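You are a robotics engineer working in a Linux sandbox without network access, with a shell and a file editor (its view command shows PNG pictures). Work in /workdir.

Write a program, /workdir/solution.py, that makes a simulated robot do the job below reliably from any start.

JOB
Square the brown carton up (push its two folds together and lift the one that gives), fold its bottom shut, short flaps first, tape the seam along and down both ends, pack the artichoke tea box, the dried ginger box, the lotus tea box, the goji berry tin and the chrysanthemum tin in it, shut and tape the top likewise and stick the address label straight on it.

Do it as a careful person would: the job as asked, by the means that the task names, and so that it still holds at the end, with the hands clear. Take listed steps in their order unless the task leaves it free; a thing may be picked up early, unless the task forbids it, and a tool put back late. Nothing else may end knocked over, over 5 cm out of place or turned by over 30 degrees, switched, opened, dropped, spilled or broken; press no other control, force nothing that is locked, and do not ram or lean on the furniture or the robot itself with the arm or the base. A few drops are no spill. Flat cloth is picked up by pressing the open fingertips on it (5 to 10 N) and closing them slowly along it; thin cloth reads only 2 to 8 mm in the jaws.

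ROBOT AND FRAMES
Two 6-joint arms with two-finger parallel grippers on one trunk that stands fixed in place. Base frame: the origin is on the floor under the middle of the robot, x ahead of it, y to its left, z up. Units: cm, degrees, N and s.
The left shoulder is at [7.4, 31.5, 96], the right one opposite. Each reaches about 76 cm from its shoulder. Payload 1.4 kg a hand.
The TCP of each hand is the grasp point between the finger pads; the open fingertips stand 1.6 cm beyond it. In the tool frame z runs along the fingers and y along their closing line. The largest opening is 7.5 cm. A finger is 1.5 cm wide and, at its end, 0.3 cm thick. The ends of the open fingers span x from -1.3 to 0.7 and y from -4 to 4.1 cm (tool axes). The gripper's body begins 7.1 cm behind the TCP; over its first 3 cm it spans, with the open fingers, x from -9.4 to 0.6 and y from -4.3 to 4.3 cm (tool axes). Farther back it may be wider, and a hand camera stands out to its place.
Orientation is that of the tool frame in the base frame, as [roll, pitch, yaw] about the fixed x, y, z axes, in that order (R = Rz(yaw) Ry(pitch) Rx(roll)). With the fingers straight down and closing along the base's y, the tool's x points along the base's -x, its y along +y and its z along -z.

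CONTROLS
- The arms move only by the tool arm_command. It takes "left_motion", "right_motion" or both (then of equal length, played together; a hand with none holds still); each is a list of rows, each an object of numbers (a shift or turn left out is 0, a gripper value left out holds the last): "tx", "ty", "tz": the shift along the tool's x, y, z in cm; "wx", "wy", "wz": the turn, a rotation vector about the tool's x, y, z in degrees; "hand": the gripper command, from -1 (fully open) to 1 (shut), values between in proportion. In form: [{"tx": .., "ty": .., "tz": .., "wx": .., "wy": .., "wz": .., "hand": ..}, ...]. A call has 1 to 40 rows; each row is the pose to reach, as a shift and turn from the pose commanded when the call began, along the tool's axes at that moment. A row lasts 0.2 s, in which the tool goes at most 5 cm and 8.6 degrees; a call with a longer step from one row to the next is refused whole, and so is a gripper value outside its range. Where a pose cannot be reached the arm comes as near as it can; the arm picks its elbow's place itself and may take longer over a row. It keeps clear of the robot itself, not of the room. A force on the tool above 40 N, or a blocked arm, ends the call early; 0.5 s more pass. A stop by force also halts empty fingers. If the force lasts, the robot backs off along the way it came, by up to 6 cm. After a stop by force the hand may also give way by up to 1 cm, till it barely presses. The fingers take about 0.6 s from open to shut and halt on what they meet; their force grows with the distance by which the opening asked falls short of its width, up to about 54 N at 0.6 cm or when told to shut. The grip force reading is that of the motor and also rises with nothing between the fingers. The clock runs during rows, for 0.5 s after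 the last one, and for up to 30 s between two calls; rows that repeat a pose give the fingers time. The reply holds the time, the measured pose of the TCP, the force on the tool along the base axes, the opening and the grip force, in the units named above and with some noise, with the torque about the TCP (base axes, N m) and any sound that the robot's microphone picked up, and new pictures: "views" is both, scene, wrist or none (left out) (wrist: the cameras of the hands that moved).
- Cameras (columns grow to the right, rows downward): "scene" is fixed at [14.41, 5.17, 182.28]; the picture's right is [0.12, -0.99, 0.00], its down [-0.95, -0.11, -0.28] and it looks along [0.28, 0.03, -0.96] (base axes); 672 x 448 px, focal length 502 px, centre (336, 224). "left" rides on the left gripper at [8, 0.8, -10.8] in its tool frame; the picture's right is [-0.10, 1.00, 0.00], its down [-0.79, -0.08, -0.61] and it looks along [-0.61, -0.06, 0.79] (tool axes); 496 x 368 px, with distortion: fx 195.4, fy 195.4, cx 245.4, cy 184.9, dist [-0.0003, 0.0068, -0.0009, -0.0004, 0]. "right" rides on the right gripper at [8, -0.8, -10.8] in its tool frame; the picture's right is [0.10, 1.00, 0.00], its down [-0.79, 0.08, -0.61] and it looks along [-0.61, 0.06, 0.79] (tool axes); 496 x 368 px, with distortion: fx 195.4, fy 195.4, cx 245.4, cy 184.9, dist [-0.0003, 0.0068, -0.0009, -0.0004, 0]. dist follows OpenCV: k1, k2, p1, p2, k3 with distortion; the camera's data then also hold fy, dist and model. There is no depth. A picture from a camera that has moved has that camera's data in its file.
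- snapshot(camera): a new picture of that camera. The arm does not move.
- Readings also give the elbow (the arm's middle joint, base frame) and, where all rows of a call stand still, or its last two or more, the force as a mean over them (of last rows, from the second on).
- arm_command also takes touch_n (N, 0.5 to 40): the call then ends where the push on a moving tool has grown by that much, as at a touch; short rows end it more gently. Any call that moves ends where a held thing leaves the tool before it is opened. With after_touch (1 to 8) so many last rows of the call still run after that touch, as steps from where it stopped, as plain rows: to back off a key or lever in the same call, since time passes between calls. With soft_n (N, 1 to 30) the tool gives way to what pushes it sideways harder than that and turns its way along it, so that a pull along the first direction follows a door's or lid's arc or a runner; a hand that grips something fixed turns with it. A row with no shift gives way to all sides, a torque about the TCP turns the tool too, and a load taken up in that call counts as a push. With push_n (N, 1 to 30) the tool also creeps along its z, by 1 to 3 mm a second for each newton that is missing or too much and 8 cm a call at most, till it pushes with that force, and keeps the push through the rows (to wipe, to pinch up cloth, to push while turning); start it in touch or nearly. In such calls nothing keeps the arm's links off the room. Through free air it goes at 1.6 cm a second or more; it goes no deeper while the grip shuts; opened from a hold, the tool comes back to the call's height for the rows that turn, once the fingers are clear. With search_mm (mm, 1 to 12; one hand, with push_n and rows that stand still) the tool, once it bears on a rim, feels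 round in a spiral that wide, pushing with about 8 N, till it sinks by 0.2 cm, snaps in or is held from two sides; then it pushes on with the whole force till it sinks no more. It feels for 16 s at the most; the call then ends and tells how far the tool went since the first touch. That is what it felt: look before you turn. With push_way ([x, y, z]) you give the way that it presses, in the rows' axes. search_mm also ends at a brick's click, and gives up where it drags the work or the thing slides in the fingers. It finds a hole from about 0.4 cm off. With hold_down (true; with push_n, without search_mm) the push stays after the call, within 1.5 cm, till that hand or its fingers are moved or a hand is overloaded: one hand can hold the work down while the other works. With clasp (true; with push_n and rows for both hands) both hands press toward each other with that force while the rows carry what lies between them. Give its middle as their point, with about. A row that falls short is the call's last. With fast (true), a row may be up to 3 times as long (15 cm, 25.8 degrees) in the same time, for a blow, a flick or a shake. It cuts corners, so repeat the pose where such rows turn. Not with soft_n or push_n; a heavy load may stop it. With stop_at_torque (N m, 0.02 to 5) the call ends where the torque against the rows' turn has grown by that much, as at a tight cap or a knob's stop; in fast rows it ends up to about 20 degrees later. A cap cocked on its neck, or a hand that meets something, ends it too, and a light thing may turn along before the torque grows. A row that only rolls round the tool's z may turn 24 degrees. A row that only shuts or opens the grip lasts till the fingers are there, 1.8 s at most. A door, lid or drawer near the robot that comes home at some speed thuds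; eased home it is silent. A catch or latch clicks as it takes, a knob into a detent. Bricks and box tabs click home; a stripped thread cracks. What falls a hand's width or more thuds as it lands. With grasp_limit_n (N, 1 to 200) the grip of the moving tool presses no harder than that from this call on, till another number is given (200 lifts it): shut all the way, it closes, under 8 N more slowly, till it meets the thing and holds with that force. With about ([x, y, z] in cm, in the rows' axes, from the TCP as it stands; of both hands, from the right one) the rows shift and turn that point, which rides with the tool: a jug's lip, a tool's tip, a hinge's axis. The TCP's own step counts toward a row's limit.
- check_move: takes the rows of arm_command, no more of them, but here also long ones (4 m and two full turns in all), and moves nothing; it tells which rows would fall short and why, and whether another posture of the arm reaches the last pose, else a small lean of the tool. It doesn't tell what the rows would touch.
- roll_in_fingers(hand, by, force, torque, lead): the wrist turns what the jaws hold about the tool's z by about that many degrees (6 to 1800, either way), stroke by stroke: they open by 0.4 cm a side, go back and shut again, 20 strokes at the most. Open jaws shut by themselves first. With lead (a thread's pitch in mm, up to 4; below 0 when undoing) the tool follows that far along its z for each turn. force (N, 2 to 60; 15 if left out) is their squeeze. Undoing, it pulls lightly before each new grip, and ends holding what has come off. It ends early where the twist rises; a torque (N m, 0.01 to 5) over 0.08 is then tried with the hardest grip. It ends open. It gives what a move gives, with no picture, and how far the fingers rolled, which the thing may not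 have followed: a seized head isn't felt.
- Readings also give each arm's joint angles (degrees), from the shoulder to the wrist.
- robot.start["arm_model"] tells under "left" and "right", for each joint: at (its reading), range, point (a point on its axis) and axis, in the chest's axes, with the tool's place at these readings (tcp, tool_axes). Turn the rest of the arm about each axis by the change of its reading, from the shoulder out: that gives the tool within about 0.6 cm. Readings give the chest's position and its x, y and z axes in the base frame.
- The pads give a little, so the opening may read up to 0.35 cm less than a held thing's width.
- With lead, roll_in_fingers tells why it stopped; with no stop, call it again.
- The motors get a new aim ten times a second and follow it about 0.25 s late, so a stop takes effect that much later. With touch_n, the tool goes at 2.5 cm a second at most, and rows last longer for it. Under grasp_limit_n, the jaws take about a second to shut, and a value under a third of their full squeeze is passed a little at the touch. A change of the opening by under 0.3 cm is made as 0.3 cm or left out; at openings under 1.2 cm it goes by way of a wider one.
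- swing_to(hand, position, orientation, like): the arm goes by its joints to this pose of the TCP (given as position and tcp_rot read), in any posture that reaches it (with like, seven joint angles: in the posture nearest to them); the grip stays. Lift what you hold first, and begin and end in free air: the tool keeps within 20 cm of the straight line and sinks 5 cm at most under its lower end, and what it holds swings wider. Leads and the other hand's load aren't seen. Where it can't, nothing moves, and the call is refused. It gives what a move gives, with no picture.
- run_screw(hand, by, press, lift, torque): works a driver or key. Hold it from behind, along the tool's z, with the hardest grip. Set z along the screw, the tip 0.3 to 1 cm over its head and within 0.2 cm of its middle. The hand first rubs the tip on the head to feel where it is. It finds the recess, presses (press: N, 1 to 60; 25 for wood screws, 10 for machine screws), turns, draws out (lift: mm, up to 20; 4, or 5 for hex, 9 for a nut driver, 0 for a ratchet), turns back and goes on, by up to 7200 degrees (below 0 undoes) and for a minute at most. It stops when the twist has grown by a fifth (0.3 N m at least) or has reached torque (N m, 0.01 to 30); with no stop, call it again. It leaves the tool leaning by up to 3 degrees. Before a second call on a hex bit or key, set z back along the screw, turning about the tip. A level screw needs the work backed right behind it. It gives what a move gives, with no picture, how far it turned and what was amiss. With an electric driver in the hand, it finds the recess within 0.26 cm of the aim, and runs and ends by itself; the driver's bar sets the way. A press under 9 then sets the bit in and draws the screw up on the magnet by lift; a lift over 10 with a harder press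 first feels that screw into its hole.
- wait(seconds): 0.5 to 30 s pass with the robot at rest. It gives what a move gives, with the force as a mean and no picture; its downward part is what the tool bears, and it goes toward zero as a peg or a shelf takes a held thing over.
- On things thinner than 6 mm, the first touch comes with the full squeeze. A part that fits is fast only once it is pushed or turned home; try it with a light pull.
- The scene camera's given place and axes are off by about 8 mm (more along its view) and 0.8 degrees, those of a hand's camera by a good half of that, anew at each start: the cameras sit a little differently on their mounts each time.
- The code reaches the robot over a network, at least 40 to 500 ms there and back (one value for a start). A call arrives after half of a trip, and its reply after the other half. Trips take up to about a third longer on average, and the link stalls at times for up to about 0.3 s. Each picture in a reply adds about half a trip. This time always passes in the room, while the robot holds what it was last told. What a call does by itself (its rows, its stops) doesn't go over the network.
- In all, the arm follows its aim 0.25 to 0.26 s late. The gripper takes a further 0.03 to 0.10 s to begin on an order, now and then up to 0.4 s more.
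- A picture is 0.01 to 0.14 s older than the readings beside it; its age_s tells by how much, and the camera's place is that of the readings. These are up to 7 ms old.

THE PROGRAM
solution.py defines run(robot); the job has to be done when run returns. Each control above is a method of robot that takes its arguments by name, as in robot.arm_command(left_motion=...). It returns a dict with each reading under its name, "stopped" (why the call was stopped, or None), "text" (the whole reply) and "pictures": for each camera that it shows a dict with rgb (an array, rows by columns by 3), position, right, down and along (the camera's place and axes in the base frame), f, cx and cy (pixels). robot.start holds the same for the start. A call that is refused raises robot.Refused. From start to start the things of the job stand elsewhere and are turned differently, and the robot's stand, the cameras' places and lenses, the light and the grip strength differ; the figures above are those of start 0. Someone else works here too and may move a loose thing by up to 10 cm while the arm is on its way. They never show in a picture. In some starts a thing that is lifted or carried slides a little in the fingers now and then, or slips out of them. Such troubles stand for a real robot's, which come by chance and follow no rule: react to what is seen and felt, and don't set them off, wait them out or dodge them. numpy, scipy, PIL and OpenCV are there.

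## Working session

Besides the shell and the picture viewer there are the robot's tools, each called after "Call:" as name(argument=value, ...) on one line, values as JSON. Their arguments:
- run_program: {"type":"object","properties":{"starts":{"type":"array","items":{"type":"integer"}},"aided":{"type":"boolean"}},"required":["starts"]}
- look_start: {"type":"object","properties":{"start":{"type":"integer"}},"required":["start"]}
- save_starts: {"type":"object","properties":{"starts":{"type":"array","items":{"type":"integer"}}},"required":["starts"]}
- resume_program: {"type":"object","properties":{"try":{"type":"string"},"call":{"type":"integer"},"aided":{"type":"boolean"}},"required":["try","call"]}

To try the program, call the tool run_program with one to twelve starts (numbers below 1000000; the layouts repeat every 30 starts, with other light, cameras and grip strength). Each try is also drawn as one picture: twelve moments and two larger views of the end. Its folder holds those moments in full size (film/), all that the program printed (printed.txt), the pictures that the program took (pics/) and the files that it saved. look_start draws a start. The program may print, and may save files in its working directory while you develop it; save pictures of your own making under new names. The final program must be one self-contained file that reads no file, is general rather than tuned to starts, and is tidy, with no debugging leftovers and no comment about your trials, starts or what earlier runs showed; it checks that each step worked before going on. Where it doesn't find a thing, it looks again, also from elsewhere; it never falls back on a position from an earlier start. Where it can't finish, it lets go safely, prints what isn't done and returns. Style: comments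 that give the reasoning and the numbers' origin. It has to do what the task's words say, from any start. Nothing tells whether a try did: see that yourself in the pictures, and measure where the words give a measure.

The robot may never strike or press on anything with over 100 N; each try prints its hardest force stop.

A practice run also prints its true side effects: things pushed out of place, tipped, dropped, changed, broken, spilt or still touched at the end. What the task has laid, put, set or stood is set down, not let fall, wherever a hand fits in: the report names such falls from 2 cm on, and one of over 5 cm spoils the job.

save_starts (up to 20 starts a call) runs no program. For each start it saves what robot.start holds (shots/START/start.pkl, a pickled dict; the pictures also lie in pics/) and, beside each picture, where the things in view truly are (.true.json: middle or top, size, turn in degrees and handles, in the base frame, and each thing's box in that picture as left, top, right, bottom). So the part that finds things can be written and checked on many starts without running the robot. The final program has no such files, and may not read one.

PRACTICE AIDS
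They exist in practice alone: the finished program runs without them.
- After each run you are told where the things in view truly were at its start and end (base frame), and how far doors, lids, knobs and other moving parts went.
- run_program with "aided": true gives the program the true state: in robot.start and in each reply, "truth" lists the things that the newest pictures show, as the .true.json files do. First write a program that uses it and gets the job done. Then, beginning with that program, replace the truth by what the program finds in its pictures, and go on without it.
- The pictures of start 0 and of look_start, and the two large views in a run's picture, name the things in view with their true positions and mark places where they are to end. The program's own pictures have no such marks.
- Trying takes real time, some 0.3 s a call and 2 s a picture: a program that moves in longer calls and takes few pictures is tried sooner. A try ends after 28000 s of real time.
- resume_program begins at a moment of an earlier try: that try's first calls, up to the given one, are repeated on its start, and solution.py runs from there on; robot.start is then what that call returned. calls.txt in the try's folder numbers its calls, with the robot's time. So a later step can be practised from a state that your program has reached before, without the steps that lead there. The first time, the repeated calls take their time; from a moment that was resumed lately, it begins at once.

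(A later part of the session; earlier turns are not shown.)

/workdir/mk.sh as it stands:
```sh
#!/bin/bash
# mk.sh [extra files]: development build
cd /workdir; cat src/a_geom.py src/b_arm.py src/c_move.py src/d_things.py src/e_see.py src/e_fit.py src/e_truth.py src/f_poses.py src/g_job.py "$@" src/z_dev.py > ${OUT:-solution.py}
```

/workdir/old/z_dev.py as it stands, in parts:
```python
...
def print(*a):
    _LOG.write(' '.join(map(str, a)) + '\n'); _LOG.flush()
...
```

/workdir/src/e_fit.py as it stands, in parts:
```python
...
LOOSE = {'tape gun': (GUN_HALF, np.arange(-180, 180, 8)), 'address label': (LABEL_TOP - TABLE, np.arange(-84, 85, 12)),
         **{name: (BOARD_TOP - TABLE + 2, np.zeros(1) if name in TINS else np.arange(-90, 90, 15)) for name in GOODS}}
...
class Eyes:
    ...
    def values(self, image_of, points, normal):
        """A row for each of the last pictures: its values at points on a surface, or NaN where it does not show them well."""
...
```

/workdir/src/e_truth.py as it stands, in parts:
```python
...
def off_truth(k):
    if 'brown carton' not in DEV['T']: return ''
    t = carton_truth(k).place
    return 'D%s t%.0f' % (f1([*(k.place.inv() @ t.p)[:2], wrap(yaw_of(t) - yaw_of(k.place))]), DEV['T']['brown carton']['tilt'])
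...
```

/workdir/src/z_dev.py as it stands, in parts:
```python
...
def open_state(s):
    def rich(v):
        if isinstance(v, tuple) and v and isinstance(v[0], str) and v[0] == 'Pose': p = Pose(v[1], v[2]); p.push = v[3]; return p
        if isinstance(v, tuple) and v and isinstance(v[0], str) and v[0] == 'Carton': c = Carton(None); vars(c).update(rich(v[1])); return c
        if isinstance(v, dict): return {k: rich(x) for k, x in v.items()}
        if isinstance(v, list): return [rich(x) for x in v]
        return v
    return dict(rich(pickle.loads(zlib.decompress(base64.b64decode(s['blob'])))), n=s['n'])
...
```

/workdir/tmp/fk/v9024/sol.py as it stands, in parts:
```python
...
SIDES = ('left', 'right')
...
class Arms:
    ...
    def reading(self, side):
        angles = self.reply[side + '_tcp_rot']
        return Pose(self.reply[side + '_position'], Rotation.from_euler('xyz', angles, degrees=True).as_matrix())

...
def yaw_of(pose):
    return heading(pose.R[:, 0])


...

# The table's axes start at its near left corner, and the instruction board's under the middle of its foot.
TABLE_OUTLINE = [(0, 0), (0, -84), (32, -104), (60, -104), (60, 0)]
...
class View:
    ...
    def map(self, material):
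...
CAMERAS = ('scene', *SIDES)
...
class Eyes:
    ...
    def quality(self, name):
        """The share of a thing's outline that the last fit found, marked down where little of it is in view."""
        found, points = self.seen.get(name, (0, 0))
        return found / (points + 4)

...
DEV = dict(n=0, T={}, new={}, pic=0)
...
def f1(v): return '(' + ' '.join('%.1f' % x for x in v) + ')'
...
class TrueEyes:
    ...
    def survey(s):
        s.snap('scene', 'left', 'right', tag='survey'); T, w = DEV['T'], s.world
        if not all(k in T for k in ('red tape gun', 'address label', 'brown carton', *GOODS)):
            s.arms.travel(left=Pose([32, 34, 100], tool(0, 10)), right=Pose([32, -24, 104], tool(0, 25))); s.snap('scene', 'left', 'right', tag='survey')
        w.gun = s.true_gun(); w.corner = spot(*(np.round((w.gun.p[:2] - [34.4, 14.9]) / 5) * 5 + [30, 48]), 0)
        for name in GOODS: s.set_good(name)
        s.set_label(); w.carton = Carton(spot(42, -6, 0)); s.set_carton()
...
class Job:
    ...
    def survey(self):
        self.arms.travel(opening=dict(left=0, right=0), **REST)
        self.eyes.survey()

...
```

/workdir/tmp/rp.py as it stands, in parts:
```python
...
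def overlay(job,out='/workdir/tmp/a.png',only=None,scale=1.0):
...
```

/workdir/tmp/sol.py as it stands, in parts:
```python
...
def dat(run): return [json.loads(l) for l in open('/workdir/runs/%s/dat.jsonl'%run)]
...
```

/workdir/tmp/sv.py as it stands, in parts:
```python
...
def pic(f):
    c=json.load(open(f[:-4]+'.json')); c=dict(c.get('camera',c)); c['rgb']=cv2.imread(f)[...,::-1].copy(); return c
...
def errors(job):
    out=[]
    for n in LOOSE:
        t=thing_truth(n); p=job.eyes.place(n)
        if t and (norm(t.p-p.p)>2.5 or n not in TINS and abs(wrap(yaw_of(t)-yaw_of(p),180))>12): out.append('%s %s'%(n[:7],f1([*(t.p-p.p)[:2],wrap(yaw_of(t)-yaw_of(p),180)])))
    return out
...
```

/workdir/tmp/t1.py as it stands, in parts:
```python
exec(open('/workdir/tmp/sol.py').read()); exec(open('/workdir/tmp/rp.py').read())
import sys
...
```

View /workdir/tmp/v.png

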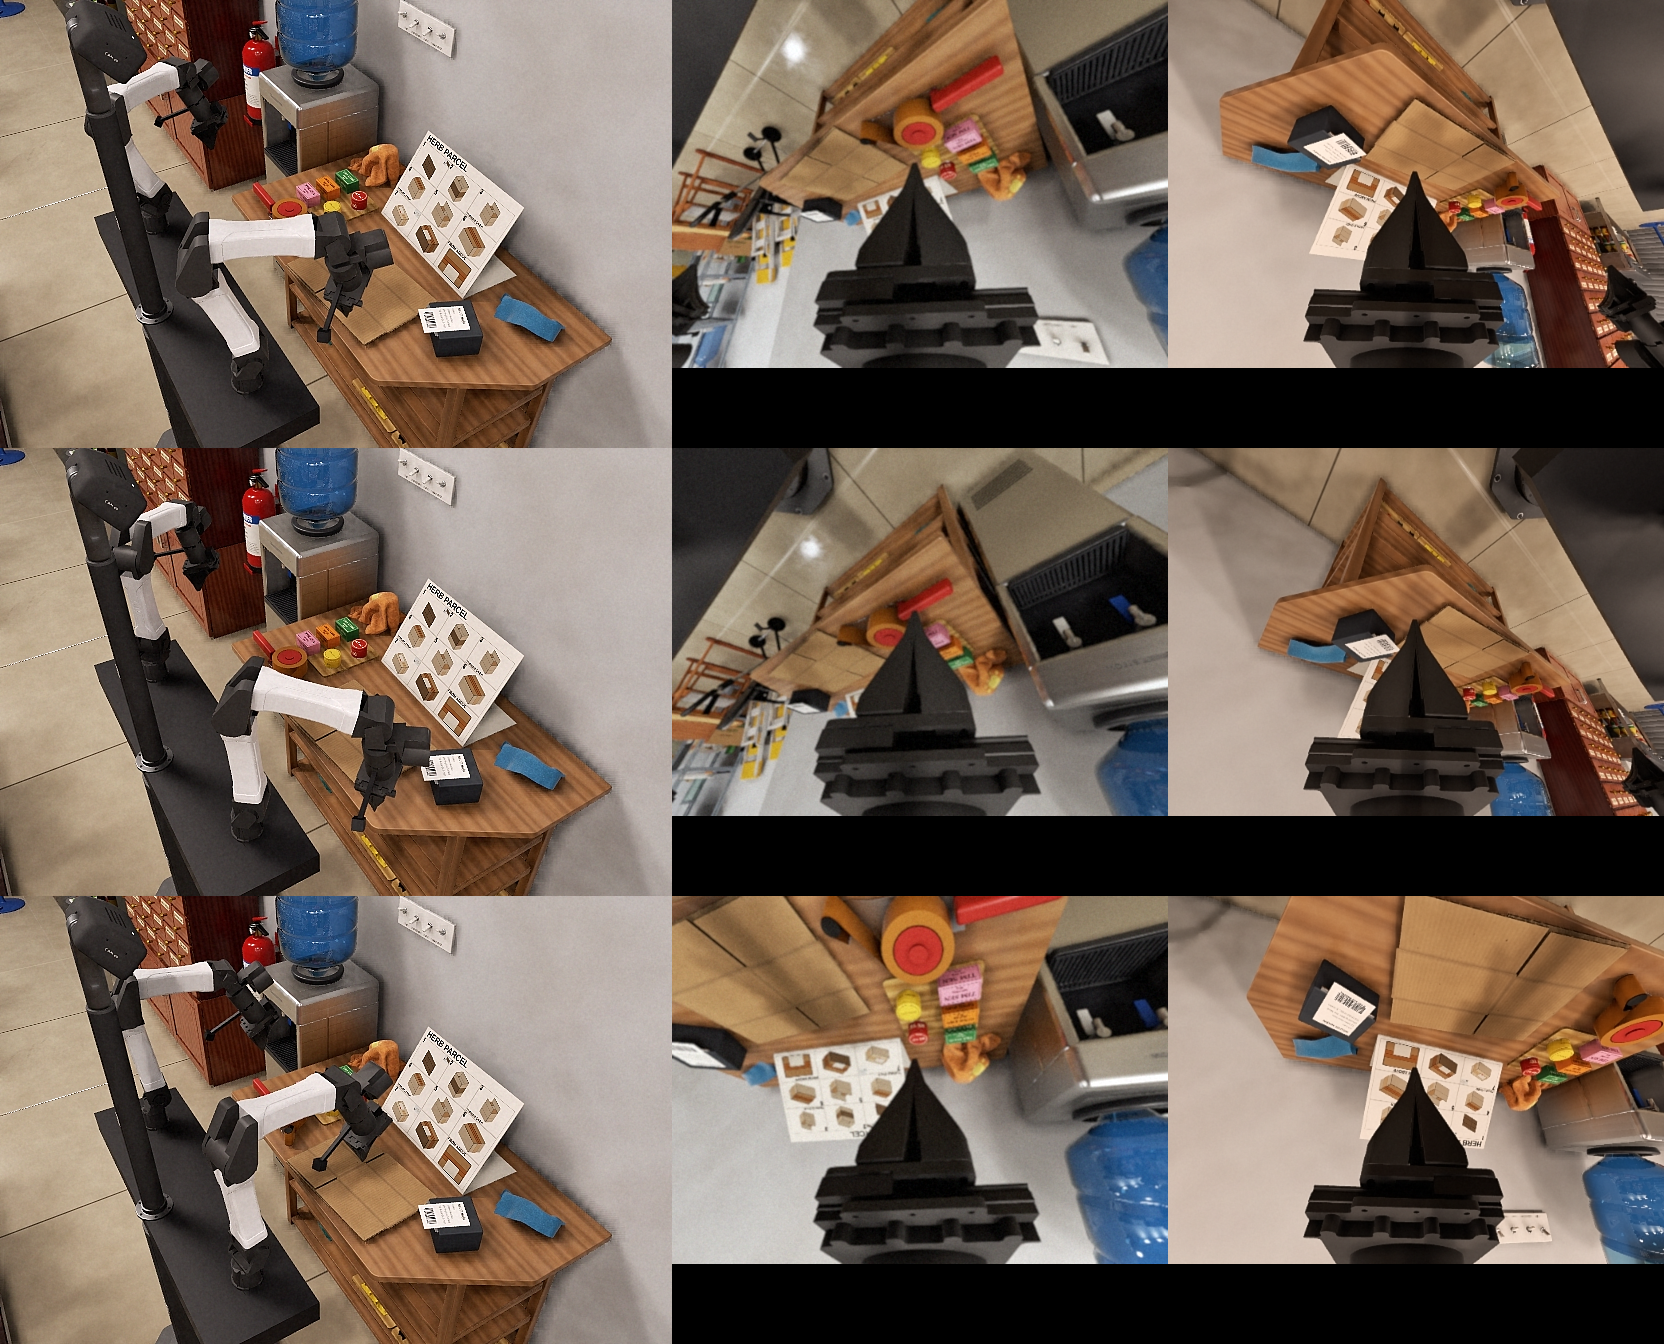

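```bash
cd /workdir; cat tmp/sv.py; echo ------; cat tmp/rp.py; echo -----; cat src/e_truth.py
```

```text
"""survey benchmark: python3 tmp/sv.py GLOB ..."""
exec(open('/workdir/tmp/sol.py').read())
import time
def pic(f):
    c=json.load(open(f[:-4]+'.json')); c=dict(c.get('camera',c)); c['rgb']=cv2.imread(f)[...,::-1].copy(); return c
def surveyed(run,which=0):
    D=[]
    for l in open('/workdir/runs/%s/dat.jsonl'%run):
        D.append(json.loads(l))
        if D[-1].get('step')==1: break
    st=[d for d in D if d.get('step')==0]
    if not st: return None
    st=open_state(st[0]['state']); P='/workdir/runs/%s/pics/'%run
    start=dict(st['arms']['reply'],**st['model'],pictures={c:pic(P+'000_%s.png'%c) for c in CAMERAS})
    R=[d for d in D if 'r' in d]; k=[i for i,d in enumerate(R) if d['control']=='snapshot'][3*which]
    F=[f for f in sorted(glob.glob(P+'*.png')) if not f.split('/')[-1].startswith('000_')][3*which:3*which+3]
    T={t['name']:t for d in R[k:k+3] for t in d['r'].get('truth',[])}
    class Rb:
        Refused=Exception
        def snapshot(s,camera): return dict(R[k]['r'],text='',stopped=None,pictures={camera:pic([f for f in F if f.endswith(camera+'.png')][0])})
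    r=Rb(); r.start=start; job=Job(r); a=job.arms; a.reply=R[k-1]['r']; a.read={s:a.reading(s) for s in SIDES}
    DEV['T'].clear(); DEV['T'].update(T); return job
def errors(job):
    out=[]
    for n in LOOSE:
        t=thing_truth(n); p=job.eyes.place(n)
        if t and (norm(t.p-p.p)>2.5 or n not in TINS and abs(wrap(yaw_of(t)-yaw_of(p),180))>12): out.append('%s %s'%(n[:7],f1([*(t.p-p.p)[:2],wrap(yaw_of(t)-yaw_of(p),180)])))
    return out
if __name__=='__main__' and sys.argv[1:]:
    runs=[os.path.basename(f) for g in sys.argv[1:] for f in sorted(glob.glob('/workdir/runs/'+g))]; n=0; lows=[]
    for run in runs:
        try: job=surveyed(run)
        except Exception as e: job=None
        if not job: continue
        m=job.eyes.survey(); e=errors(job); n+=1; lows.append(min(job.eyes.quality(g) for g in GOODS))
        if m or e: print(run,'missing',m,'WRONG',e,flush=True)
    print(n,'surveys; lowest goods q',np.sort(lows).round(2)[:12])
------
"""replay: exec this after sol.py; job=replay(run,step,until) runs the job's code on the recorded replies until call number `until` is asked for"""
import glob,cv2
class Done(Exception): pass
class Replay:
    class Refused(Exception): pass
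    def __init__(s,run,n,until):
        D=dat(run); s.R={d['n']:d for d in D if 'r' in d}; s.n=n; s.until=until
        F=[f for f in sorted(glob.glob('/workdir/runs/%s/pics/*.png'%run)) if not f.split('/')[-1].startswith('000_')]
        s.P={d['n']:f for d,f in zip([d for d in D if 'pic' in d],F)}
    def pic(s,n):
        c=json.load(open(s.P[n][:-4]+'.json')); c=dict(c.get('camera',c)); c['rgb']=cv2.imread(s.P[n])[...,::-1].copy(); return c
    def __getattr__(s,control):
        def call(**k):
            if s.n+1>=s.until: raise Done()
            s.n+=1; d=s.R[s.n]
            while d['control']!=control or control=='snapshot' and not s.P[s.n].endswith(k['camera']+'.png'):
                if control=='snapshot' and d['control']!='snapshot': print('replay: out of step at',s.n)
                if d['control']!='snapshot' and control!='snapshot': break
                s.n+=1; d=s.R[s.n]
            DEV['n']=s.n-1
            r=dict(d['r'],text='\n'.join(d['extra'])); r.setdefault('stopped',None)
            if control=='snapshot': r['pictures']={k['camera']:s.pic(s.n)}
            return r
        return call
def replay(run,step,until,show=True):
    st=state(run,step); job=resumed_job(Replay(run,st['n'],until),st); S._LOG.seek(0); S._LOG.truncate()
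    try:
        for name,f in job.steps()[step:]:
            job.attempt(f); job.arms.wait(.5)
    except Done: pass
    except Trouble as e: print('gave up',e)
    if show: print(open('log.txt').read())
    return job
def overlay(job,out='/workdir/tmp/a.png',only=None,scale=1.0):
    e=job.eyes; T=[]
    for v in e.views:
        im=np.clip(v.rgb-6,0,255).astype(np.uint8)[...,::-1].copy(); parts=e.everything(v); o=Outline(v,e.camera(v),parts); off,st=o.match(v,4)
        for p,k,s_,of in zip(o.pixels,o.part,st,off):
            if only is None or parts[k].owner in only: cv2.circle(im,tuple(int(x) for x in p.round()),1,(0,255,0) if (s_*np.exp(-(of/2.5)**2)).max()>.2 else (255,0,255),-1)
        T.append(cv2.resize(im,(int(im.shape[1]*448/im.shape[0]),448)))
    cv2.imwrite(out,cv2.resize(np.hstack(T),None,fx=scale,fy=scale,interpolation=cv2.INTER_AREA))
-----


# ---------------- development layer: logs against the truth, resume ----------------
import json, time, os, pickle, base64, zlib, builtins
np.set_printoptions(suppress=True, linewidth=200)
_LOG = open('log.txt', 'w'); _DAT = open('dat.jsonl', 'w')
DEV = dict(n=0, T={}, new={}, pic=0, second='')
def note(*a):
    _LOG.write(' '.join(map(str, a)) + '\n'); _LOG.flush()
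def digits(vs): return ''.join('?' if v != v else '%d' % np.clip(v * 30, 0, 9) for v in vs)
def f1(v): return '(' + ' '.join('%.1f' % x for x in v) + ')'
def dump(**kw):
    _DAT.write(json.dumps(kw, default=lambda a: a.tolist()) + '\n'); _DAT.flush()
def trace(arms, control, r):
    DEV['n'] += 1
    if r.get('clock', 0) > globals().get('LIMIT', 1500): raise RuntimeError('out of time')
    new = {t['name'].replace('brown carton ', ''): t for t in r.get('truth', [])}
    DEV['new'] = dict(DEV['new'] if control == 'snapshot' else {}, **new); DEV['T'].update(new)
    extra = [l[:260] for l in r['text'].split('\n') if l and not l.startswith(('left_', 'right_', 'chest', 'clock', 'left joints', 'right joints', 'stopped')) and 'stops so far' not in l]
    if control != 'snapshot' and (extra or r['stopped']): note('   >>', DEV['n'], (r['stopped'] or '')[:200], *extra)
    dump(n=DEV['n'], control=control, extra=extra, r={k: v for k, v in r.items() if k not in ('pictures', 'text', 'arm_model')})
def flaps():
    return ' '.join('%s=%.0f' % (''.join(w[0] for w in n.split()), t['now']) for n, t in DEV['T'].items() if 'now' in t and (n == 'back wall' and abs(t['now'] - 90) > 4 or 'flap' in n and abs(t['now']) > 5 and abs(t['now'] - 90) > 1.5))
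def carton_truth(c):
    T = DEV['T']; t = T['brown carton']; c = c.copy(); second = c.flaps['lower', 'near'] > 45
    yaw = yaw_of(c.place) + wrap(t['yaw'] + 90 - yaw_of(c.place), 180); R = turn(yaw * Z)
    for n in ('left wall', 'right wall', 'back wall'):
        if n in DEV['new'] or n in T and n == 'back wall': c.shear = 180 - T[n]['now'] if n == 'back wall' else T[n]['now']; break
    if second: c.shear = 90
    p = vec(*t['centre']) + R @ (-7.5 * cos(c.shear) * Y + (0 if c.lying else (-1 if second else 1) * (7.5 * sin(c.shear) + .175)) * X)
    c.place = spot(*p[:2], yaw)
    for wall, n in dict(left='left', right='right', near='back' if second else 'front', far='front' if second else 'back').items():
        k = '%s %s flap' % (n, 'top' if second else 'bottom')
        if k in T: c.flaps['upper', wall] = T[k]['now']
    return c
def thing_truth(name):
    t = DEV['T'].get({'tape gun': 'red tape gun'}.get(name, name))
    return t and Pose(t['centre'], turn(t['yaw'] * Z)) @ {'tape gun': Pose([14.1, -4.9, 0]), 'address label': Pose(R=turn(90 * Z))}.get(name, Pose())
def off_truth(k):
    if 'brown carton' not in DEV['T']: return ''
    t = carton_truth(k).place
    return 'D%s t%.0f' % (f1([*(k.place.inv() @ t.p)[:2], wrap(yaw_of(t) - yaw_of(k.place))]), DEV['T']['brown carton']['tilt'])
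def show(job, tag, *more):
    a, o = job.arms, '%d %s' % (DEV['n'], tag)
    for h in SIDES:
        e = a.tip(h) - a.goal[h] @ TIP
        if a.goal[h].gap(REST[h])[0] > 1: o += ' |%s%s' % (h[0], f1(job.carton.place.R.T @ e)) + (' w%.2f' % a.width(h) if .1 < a.width(h) < 7.3 else '')
    o += ' ' + off_truth(job.carton)
    for m in more:
        if m in DEV['T']: t = DEV['T'][m]; o += ' %s y%.0f t%.0f' % (f1(job.carton.place.inv() @ vec(*t['centre'])), wrap(t['yaw'] - yaw_of(job.carton.place) - 90, 180), t['tilt'])
    note(o, flaps(), *[m for m in more if m not in DEV['T']])
def show_look(job, name):
    e, c = job.eyes, job.carton; o = '%d  see %s q%.2f/%d %s' % (DEV['n'], name[:6], e.quality(name), e.seen.get(name, (0, 0))[1], DEV['second'] if DEV['second'][-1:] != '2' else '')
    if name == 'carton':
        o += ' %s sh%.0f f%s %s %s' % (f1([*c.place.p[:2], yaw_of(c.place)]), c.shear, str([round(c.flaps['upper', w]) for w in OUT]).replace(', ', ','), off_truth(c), flaps())
    elif name in job.world.holder: g = job.world.places[name] @ GUN_GRIP; o += ' slid' + f1([*g.p, *turn_of(g.R)])
    else:
        p, t = e.place(name), thing_truth(name); o += ' ' + f1([*p.p, yaw_of(p)]) + (' D' + f1([*(t.p - p.p), wrap(yaw_of(t) - yaw_of(p), 180) * (name not in TINS)]) if t else '')
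    note(o)
def film(job, *cams, always=False):
    if not always and not globals().get('FILM'): return
    for c in cams or ['scene']:
        trace(job.arms, 'snapshot', job.arms.robot.snapshot(camera=c)); dump(pic=c, n=DEV['n'], tag='film', expect=expected(job.world))
def expected(w):
    w = w.carton; return w and dict(p=w.place.p, yaw=yaw_of(w.place), lying=w.lying, shear=w.shear, flaps=list(w.flaps.values()))
def fake(robot): return hasattr(type(robot), 'FAKE')
def true_roller(job):
    """the true roller in the true rim's axes, the gun's lean and its tilt"""
    t = DEV['T'].get('red tape gun')
    if not t or 'brown carton' not in DEV['T']: return ''
    rim = carton_truth(job.carton).rim; c, h = rim.inv() @ vec(*t['centre']), rim.inv() @ vec(*t['handles'][0]); d = h - c
    own = vec(-9.4, -1.8); lean = math.degrees(math.atan2(d[1], d[2])) - math.degrees(math.atan2(1.8, 9.4))
    r = c + gun_over(0, 0, 0, lean).R @ vec(14.1, -4.9, 0)
    g = job.carton.rim.inv() @ job.eyes.place('tape gun')
    return 'bel%s %.0f true%s %.0f t%.0f' % (f1(g.p), math.degrees(math.atan2(-g.R[1, 0], -g.R[2, 0])), f1(r), lean, t['tilt'])
```

```bash
cd /workdir; cat tmp/sol.py; cat > tmp/sv2.py <<'P'
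import sys
args=sys.argv[1:]; sys.argv=sys.argv[:1]
exec(open('/workdir/tmp/sv.py').read())
exec(open('/workdir/tmp/rp.py').read())
def surveyed2(run,idx):
    """idx: index of the snapshot triple among survey snapshots"""
    D=[]
    for l in open('/workdir/runs/%s/dat.jsonl'%run):
        D.append(json.loads(l))
        if D[-1].get('step')==1: break
    st=open_state([d for d in D if d.get('step')==0][0]['state']); P='/workdir/runs/%s/pics/'%run
    start=dict(st['arms']['reply'],**st['model'],pictures={c:pic(P+'000_%s.png'%c) for c in CAMERAS})
    F=[f for f in sorted(glob.glob(P+'*.png')) if not f.split('/')[-1].startswith('000_')]
    PI=[(d,f) for d,f in zip([d for d in D if 'pic' in d],F) if d['tag']!='film'][3*idx:3*idx+3]
    R={d['n']:d for d in D if 'r' in d}; k=PI[0][0]['n']
    T={t['name'].replace('brown carton ',''):t for d in R.values() for t in d['r'].get('truth',[])}
    class Rb:
        Refused=Exception
        def snapshot(s,camera): return dict(R[k]['r'],text='',stopped=None,pictures={camera:pic([f for d,f in PI if f.endswith(camera+'.png')][0])})
    r=Rb(); r.start=start; job=Job(r); a=job.arms; a.reply=R[k-1]['r']; a.read={s:a.reading(s) for s in SIDES}
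    DEV['T'].clear(); DEV['T'].update(T); return job
def report(job):
    e=job.eyes
    return ' '.join('%s %.2f/%d'%(n[:5],e.quality(n),e.seen.get(n,(0,0))[1]) for n in ('table','carton','instruction board',*LOOSE))+' table'+f1([*job.world.places['table'].p[:2],yaw_of(job.world.places['table'])])+' '+off_truth(job.carton)+' '+str(errors(job))
if args:
    for i in map(int,args[1:]):
        job=surveyed2(args[0],i); m=job.eyes.survey(); print(i,m,report(job),flush=True); overlay(job,'/workdir/tmp/a%d.png'%i)
P
python3 tmp/sv2.py 063_start498 0 1 2 3 12; for s in 78 468 528; do python3 tmp/sv2.py 063_start$s 0; done;  python3 tmp/sv2.py 063_start498 0 1 2 >/dev/null; python3 -c "
import cv2,numpy as np
cv2.imwrite('tmp/v.png',np.vstack([cv2.imread('tmp/a%d.png'%i) for i in range(3)]))"
```

```text
"""LOADER (exec it; do not overwrite): builds src (or $SOL) as module S, exports its names; dat(run), state(run,step), job_at(run,step)"""
import os; os.environ["OMP_NUM_THREADS"]=os.environ["OPENBLAS_NUM_THREADS"]="1"
import sys,json,glob,importlib.util,subprocess,atexit,shutil,types
_d='/workdir/tmp/fk/v%d'%os.getpid(); os.makedirs(_d,exist_ok=True); os.chdir(_d); atexit.register(shutil.rmtree,_d,True)
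if 'SOL' not in os.environ: subprocess.run('OUT=%s/sol.py /workdir/mk.sh %s'%(_d,os.environ.get('EXTRA','/dev/null')),shell=True)
_sp=importlib.util.spec_from_file_location('sol',os.environ.get('SOL',_d+'/sol.py')); S=importlib.util.module_from_spec(_sp); _sp.loader.exec_module(S)
globals().update({k:v for k,v in vars(S).items() if not k.startswith('__')})
def dat(run): return [json.loads(l) for l in open('/workdir/runs/%s/dat.jsonl'%run)]
def state(run,step): return open_state([d for d in dat(run) if d.get('step')==step][-1]['state'])
def job_at(run,step): return resumed_job(types.SimpleNamespace(),state(run,step))
0 ['table', 'carton'] table 0.57/301 carto 0.56/226 instr 0.77/99 tape  0.67/127 addre 0.84/57 artic 0.63/19 dried 0.71/26 lotus 0.71/31 goji  0.77/26 chrys 0.65/19 table(32.6 48.1 1.1) D(1.6 -1.1 -4.6) t0 []
1 ['table', 'carton', 'tape gun', 'lotus tea box'] table 0.47/286 carto 0.46/94 instr 0.83/59 tape  0.24/120 addre 0.76/35 artic 0.50/16 dried 0.43/27 lotus 0.41/24 goji  0.67/11 chrys 0.50/19 table(31.1 48.6 0.4) D(-5.3 -7.7 7.6) t0 ['tape gu (3.7 -0.8 -0.6)', 'address (2.7 -0.4 -2.4)', 'articho (3.9 -1.4 -0.1)', 'dried g (4.0 -1.4 -0.4)', 'lotus t (4.7 -1.6 14.1)', 'goji be (3.8 -1.3 84.0)', 'chrysan (3.8 -1.3 -84.0)']
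2 ['tape gun'] table 0.73/243 carto 0.80/335 instr 0.79/118 tape  0.61/124 addre 0.93/67 artic 0.75/20 dried 0.76/24 lotus 0.85/31 goji  0.81/23 chrys 0.81/17 table(34.8 48.1 -0.2) D(0.1 -0.5 -0.1) t0 ['tape gu (-17.6 -9.2 70.2)']
3 [] table 0.60/306 carto 0.65/215 instr 0.80/97 tape  0.77/131 addre 0.89/57 artic 0.73/21 dried 0.72/27 lotus 0.75/34 goji  0.86/25 chrys 0.73/21 table(33.5 47.9 0.6) D(0.8 -0.7 -2.0) t0 []
12 ['table'] table 0.57/309 carto 0.63/219 instr 0.77/100 tape  0.68/127 addre 0.84/57 artic 0.68/21 dried 0.69/28 lotus 0.75/33 goji  0.78/23 chrys 0.85/22 table(33.0 48.0 0.9) D(1.2 -0.9 -3.1) t0 []
0 [] table 0.77/346 carto 0.78/372 instr 0.79/117 tape  0.91/190 addre 0.88/62 artic 0.83/33 dried 0.81/40 lotus 0.82/50 goji  0.79/28 chrys 0.82/30 table(35.9 48.0 -0.2) D(-1.0 -0.2 0.3) t0 []
0 [] table 0.77/338 carto 0.76/388 instr 0.88/142 tape  0.86/184 addre 0.88/69 artic 0.81/34 dried 0.85/36 lotus 0.86/49 goji  0.72/27 chrys 0.85/29 table(35.6 47.8 -0.4) D(-0.5 -0.1 0.4) t0 []
0 [] table 0.80/380 carto 0.78/395 instr 0.89/87 tape  0.86/193 addre 0.91/70 artic 0.85/35 dried 0.86/43 lotus 0.89/51 goji  0.82/28 chrys 0.85/31 table(36.2 47.6 -0.5) D(-0.9 0.2 0.3) t0 []
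```

View /workdir/tmp/v.png

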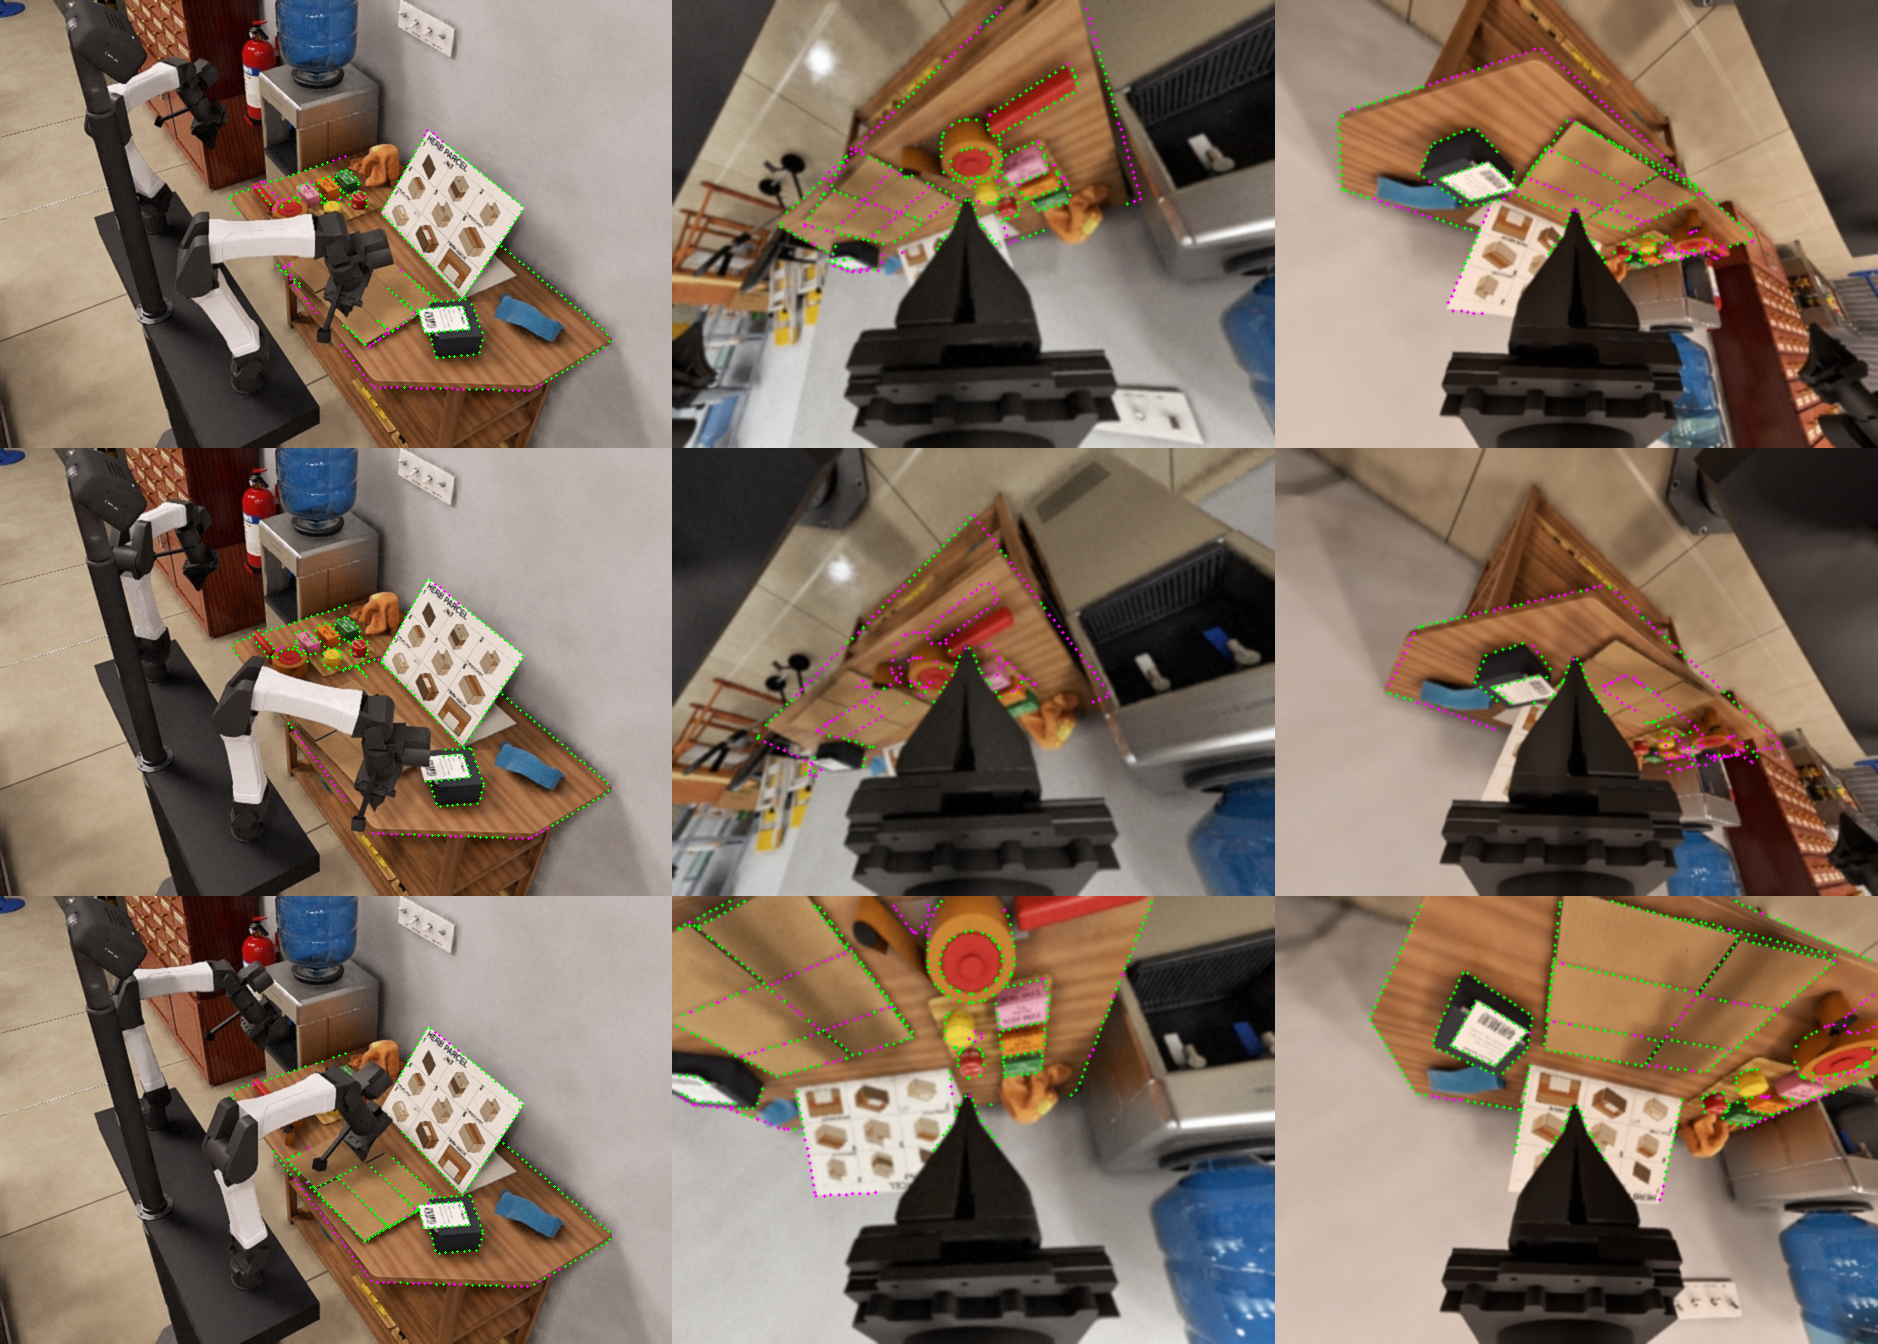

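```bash
cd /workdir; cp -r src old/src_063; cat tmp/sub.py; sed -n 820,935p src/g_job.py; cat src/z_run.py
```

```text
"""sub(file, old, new[, old, new ...]); between(file, from, upto, new); before(file, marker, new). file: name in src/"""
def _f(p): return '/workdir/'+p if '/' in p else '/workdir/src/'+p
def sub(p,*a):
    s=open(_f(p)).read()
    for x,y in (zip(a[::2],a[1::2]) if isinstance(a[0],str) else a):
        assert x in s,x
        s=s.replace(x,y)
    open(_f(p),'w').write(s)
def between(p,a,b,new):
    s=open(_f(p)).read(); i=s.index(a); j=s.index(b,i+1) if b else len(s)
    open(_f(p),'w').write(s[:i]+new+s[j:])
def before(p,a,new): sub(p,a,new+a)

    def way_to(self, name, pitch):
        """Across a box or a tin, from the easiest side. Far out the hand comes a little askew, which
        the box follows as the fingers shut, and leans toward it. Farther still, it is drawn nearer first."""
        place, size, chain = self.world.places[name], GOODS[name], self.arms.chain['left']
        yaws = np.add.outer((0, 180), (-20, -10, 0, 10, 20)).ravel() if size is BOX else range(0, 360, 15)
        ways = np.array([(yaw, lean) for yaw in yaws for lean in range(-20, 21, 5)])
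        upright = Pose(R=tool(0, pitch)) @ Pose(PAD * (pitch == 0) * X)
        steps = [upright @ Pose(-7 * Z) + 3 * Z, upright + 4.5 * Z, upright]  # the camera looks along the fingers
        leads = [[Pose(GRIP_UP * Z, turn(yaw * Z) @ turn(lean * X)) @ step for step in steps] for yaw, lean in ways]
        eases = self.ease_to_reach(name, [lead + [lead[-1] + 7 * Z] for lead in leads], size[1] + 1.6)
        pick = int(np.argmax(np.minimum(eases, 1.5) - 0.04 * abs(ways[:, 1]) - 0.015 * abs(wrap(ways[:, 0], 180)) * (size is BOX)))
        note('grasp', name, ways[pick], 'ease %.1f' % eases[pick])  #D
        if chain.solve([place @ pose for pose in leads[pick]])[:, 2].min() > chain.low[2] + 3:  # the elbow still has some bend
            return leads[pick]
        self.draw_nearer(name)
        return self.way_to(name, pitch)

    def ease_to_reach(self, name, ways, opening):
        poses = [self.world.places[name] @ pose for way in ways for pose in way]
        blocks = self.world.room(without=[name]) + list(self.carton.plates().values())
        return self.arms.ease('left', poses, blocks, hand_balls(opening)).reshape(len(ways), -1).min(1)

    def way_to_hook(self, name):
        place = self.world.places[name]
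        away = Pose(R=place.R.T @ turn(heading(place.p - self.arms.chain['left'].points[0]) * Z))
        ways = [[away @ hooking(pitch, spin, *step) for step in ((5, 8), (0, 3.5), (0, 0), (DRAWN, 0))] for pitch in (45, 50, 55, 60) for spin in (90, -90)]
        eases = self.ease_to_reach(name, ways, 0)
        note('hook', name, eases.round(1))  #D
        return ways[int(np.argmax(np.minimum(eases, 1)))][:3]

    def draw_nearer(self, name):
        hook = self.reach_for(name, 'left', 0, lambda: self.way_to_hook(name))
        place = self.world.places[name]
        pull = DRAWN * unit((self.arms.chain['left'].points[0] - place.p) * (1, 1, 0))
        self.arms.try_move(left=[place @ hook + shift for shift in (pull, 0.9 * pull, 0.9 * pull + 5 * Z)], speed=6)
        show(self, 'drawn', name)  #D
        self.world.places[name] = place + 0.9 * pull
        self.seek(name)
        if (self.world.places[name].p - place.p) @ pull < DRAWN ** 2 / 3:
            raise Trouble('the %s is out of reach' % name)

    def in_carton(self, name):
        x, y, z = self.carton.rim.inv() @ self.world.places[name].p
        return name in GOODS and abs(x) < WIDE / 2 and abs(y) < LONG / 2 and z < 0

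    def grasp(self, name, pitch):
        grip = self.reach_for(name, 'left', 7.2, lambda: self.way_to(name, pitch))
        if not 3.6 < self.arms.grip('left', 0, grasp_limit_n=12) < 6.2:
            self.arms.grip('left', 7.2, grasp_limit_n=200)
            raise Trouble('the %s is not between the fingers' % name)
        show(self, 'grip', name)  #D
        return grip

    def slide_nearer(self, name, grip):
        """In the fingers, to the nearest place that a packed thing has left free. Tells whether there was one."""
        arms, place = self.arms, self.world.places[name]
        blocks = self.world.room(without=[name]) + list(self.carton.plates().values())
        shifts = [(self.homes[packed].p - place.p) * (1, 1, 0) for packed in self.packed if packed in self.homes]
        free = [shift for shift in shifts if min(block.gap(beads(place.p, place.p + shift, 3.5, 6)) for block in blocks) > 0]
        if free:
            shift = min(free, key=norm)
            arms.try_move(left=[place @ grip + step for step in (0.8 * Z, shift + 0.8 * Z, shift)], speed=6)
            self.world.places[name] = place + shift
            arms.grip('left', 7.2, grasp_limit_n=200)
            arms.try_move(left=place @ grip + shift + 6 * Z, speed=10)
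            show(self, 'slid', name)  #D
        return bool(free)

    def put_in(self, name, slot):
        arms = self.arms
        arms.travel(right=REST['right'])
        grip = self.grasp(name, slot[2])
        # A leaning hand may get only two edges, from which the thing could fall. The jaws then read wider than it is.
        if arms.width('left') > GRIPPED[name] + 0.25 and self.slide_nearer(name, grip):
            grip = self.grasp(name, slot[2])
        self.hold(name, 'left', grip, beads(*np.outer((-1, 1), X) * (GOODS[name][0] - GRIPPED[name]) / 2, 2.9, 2))
        arms.try_move(left=arms.goal['left'] + 7 * Z, speed=10)
        self.check_held(name)
        self.approach(left=self.carton.rim @ packing(slot, OVER_FLAPS))
        self.check_held(name)
        rim = self.carton.rim
        arms.try_move(left=[rim @ packing(slot, up) for up in (OVER_FLAPS - 1, 11, 5)], speed=10)
        film(self); show(self, 'in', name)  #D
        arms.try_move(left=rim @ packing(slot, -0.4), speed=5, rest=1)
        show(self, 'set', name)  #D
        set_down = arms.width('left') > GRIPPED[name] - 1
        self.release(name, rim @ Pose([slot[0], slot[1], FLOOR + BOX[2] / 2], turn(90 * Z)))
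        arms.grip('left', max(arms.width('left'), GRIPPED[name]) + 0.8, grasp_limit_n=200)
        arms.try_move(left=[rim @ packing(slot, up) for up in (5, 11, OVER_FLAPS)], speed=12)
        seen_inside = self.eyes.look_at(name, 'scene', 'left', within=5) and self.in_carton(name)
        show_look(self, name); show(self, 'out', name)  #D
        if not set_down and not seen_inside:  # it is dark in there, so the fingers' word is enough
            self.world.fallen.add(name)
            self.seek(name)
            raise Trouble('the %s has slipped out' % name)

    # ------------------------------------------------------------ the label

    def way_to_label(self):
        blocks = self.world.room(without=['address label', 'label feeder']) + list(self.carton.plates().values())
        poses = [self.world.places['address label'] @ (grip + shift) for grip in LABEL_GRIPS for shift in (0 * X, -4 * X, 8 * Z - 4 * X)]
        eases = self.arms.ease('right', poses, blocks, hand_balls(3)).reshape(-1, 3).min(1)
        note('grasp label', int(np.argmax(np.minimum(eases, 1.5))), 'ease %.1f' % eases.max())  #D
        return [LABEL_GRIPS[int(np.argmax(np.minimum(eases, 1.5)))] - back * X for back in (4.5, 2, 0)]

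    def take_label(self):
        arms, name = self.arms, 'address label'
        arms.travel(left=REST['left'])
        grip = self.label_grip = self.reach_for(name, 'right', 3.5, self.way_to_label)
        label = self.world.places[name]
        arms.grip('right', 0)
        show(self, 'label', name)  #D
        arms.try_move(right=[label @ (grip + shift) for shift in ((-0.5, 0, 1.5), (-2, 0, 5), (-4, 0, 9))], speed=5)
        self.hold(name, 'right', tilted(grip, 102), np.vstack([beads((-4, y, 0), (4.5, y, 0), 2, 3) for y in (-2, 2)]))  # it droops by 12 degrees
        self.eyes.doubt(name, (0.5, 0.5, 0.5, 8, 0, 3))


def run(robot):
    job = Job(robot)
    steps = job.steps()
    for done, (_, step) in enumerate(steps):
        try:
            job.attempt(step)
        except MISHAPS as trouble:
            job.give_up()
            print('Stopped, as %s. Not done: %s.' % (trouble, ', '.join(dict.fromkeys(name for name, _ in steps[done:]))))
            return
    print('The carton is packed, taped and labelled.')
```

Call:
save_starts(starts=[600,601,602,603,604,605,606,607,608,609,610,611,612,613,614,615,616,617,618,619])

```text
shots/600: start.pkl, pics/000_scene.true.json, pics/000_right.true.json, pics/000_left.true.json
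shots/601: start.pkl, pics/000_scene.true.json, pics/000_right.true.json, pics/000_left.true.json
shots/602: start.pkl, pics/000_scene.true.json, pics/000_right.true.json, pics/000_left.true.json
shots/603: start.pkl, pics/000_scene.true.json, pics/000_right.true.json, pics/000_left.true.json
shots/604: start.pkl, pics/000_scene.true.json, pics/000_right.true.json, pics/000_left.true.json
shots/605: start.pkl, pics/000_scene.true.json, pics/000_right.true.json, pics/000_left.true.json
shots/606: start.pkl, pics/000_scene.true.json, pics/000_right.true.json, pics/000_left.true.json
shots/607: start.pkl, pics/000_scene.true.json, pics/000_right.true.json, pics/000_left.true.json
shots/608: start.pkl, pics/000_scene.true.json, pics/000_right.true.json, pics/000_left.true.json
shots/609: start.pkl, pics/000_scene.true.json, pics/000_right.true.json, pics/000_left.true.json
shots/610: start.pkl, pics/000_scene.true.json, pics/000_right.true.json, pics/000_left.true.json
shots/611: start.pkl, pics/000_scene.true.json, pics/000_right.true.json, pics/000_left.true.json
shots/612: start.pkl, pics/000_scene.true.json, pics/000_right.true.json, pics/000_left.true.json
shots/613: start.pkl, pics/000_scene.true.json, pics/000_right.true.json, pics/000_left.true.json
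shots/614: start.pkl, pics/000_scene.true.json, pics/000_right.true.json, pics/000_left.true.json
shots/615: start.pkl, pics/000_scene.true.json, pics/000_right.true.json, pics/000_left.true.json
shots/616: start.pkl, pics/000_scene.true.json, pics/000_right.true.json, pics/000_left.true.json
shots/617: start.pkl, pics/000_scene.true.json, pics/000_right.true.json, pics/000_left.true.json
shots/618: start.pkl, pics/000_scene.true.json, pics/000_right.true.json, pics/000_left.true.json
shots/619: start.pkl, pics/000_scene.true.json, pics/000_right.true.json, pics/000_left.true.json
```

Call:
save_starts(starts=[620,621,622,623,624,625,626,627,628,629,630,631,632,633,634,635,636,637,638,639])

```text
shots/620: start.pkl, pics/000_scene.true.json, pics/000_right.true.json, pics/000_left.true.json
shots/621: start.pkl, pics/000_scene.true.json, pics/000_right.true.json, pics/000_left.true.json
shots/622: start.pkl, pics/000_scene.true.json, pics/000_right.true.json, pics/000_left.true.json
shots/623: start.pkl, pics/000_scene.true.json, pics/000_right.true.json, pics/000_left.true.json
shots/624: start.pkl, pics/000_scene.true.json, pics/000_right.true.json, pics/000_left.true.json
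shots/625: start.pkl, pics/000_scene.true.json, pics/000_right.true.json, pics/000_left.true.json
shots/626: start.pkl, pics/000_scene.true.json, pics/000_right.true.json, pics/000_left.true.json
shots/627: start.pkl, pics/000_scene.true.json, pics/000_right.true.json, pics/000_left.true.json
shots/628: start.pkl, pics/000_scene.true.json, pics/000_right.true.json, pics/000_left.true.json
shots/629: start.pkl, pics/000_scene.true.json, pics/000_right.true.json, pics/000_left.true.json
shots/630: start.pkl, pics/000_scene.true.json, pics/000_right.true.json, pics/000_left.true.json
shots/631: start.pkl, pics/000_scene.true.json, pics/000_right.true.json, pics/000_left.true.json
shots/632: start.pkl, pics/000_scene.true.json, pics/000_right.true.json, pics/000_left.true.json
shots/633: start.pkl, pics/000_scene.true.json, pics/000_right.true.json, pics/000_left.true.json
shots/634: start.pkl, pics/000_scene.true.json, pics/000_right.true.json, pics/000_left.true.json
shots/635: start.pkl, pics/000_scene.true.json, pics/000_right.true.json, pics/000_left.true.json
shots/636: start.pkl, pics/000_scene.true.json, pics/000_right.true.json, pics/000_left.true.json
shots/637: start.pkl, pics/000_scene.true.json, pics/000_right.true.json, pics/000_left.true.json
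shots/638: start.pkl, pics/000_scene.true.json, pics/000_right.true.json, pics/000_left.true.json
shots/639: start.pkl, pics/000_scene.true.json, pics/000_right.true.json, pics/000_left.true.json
```

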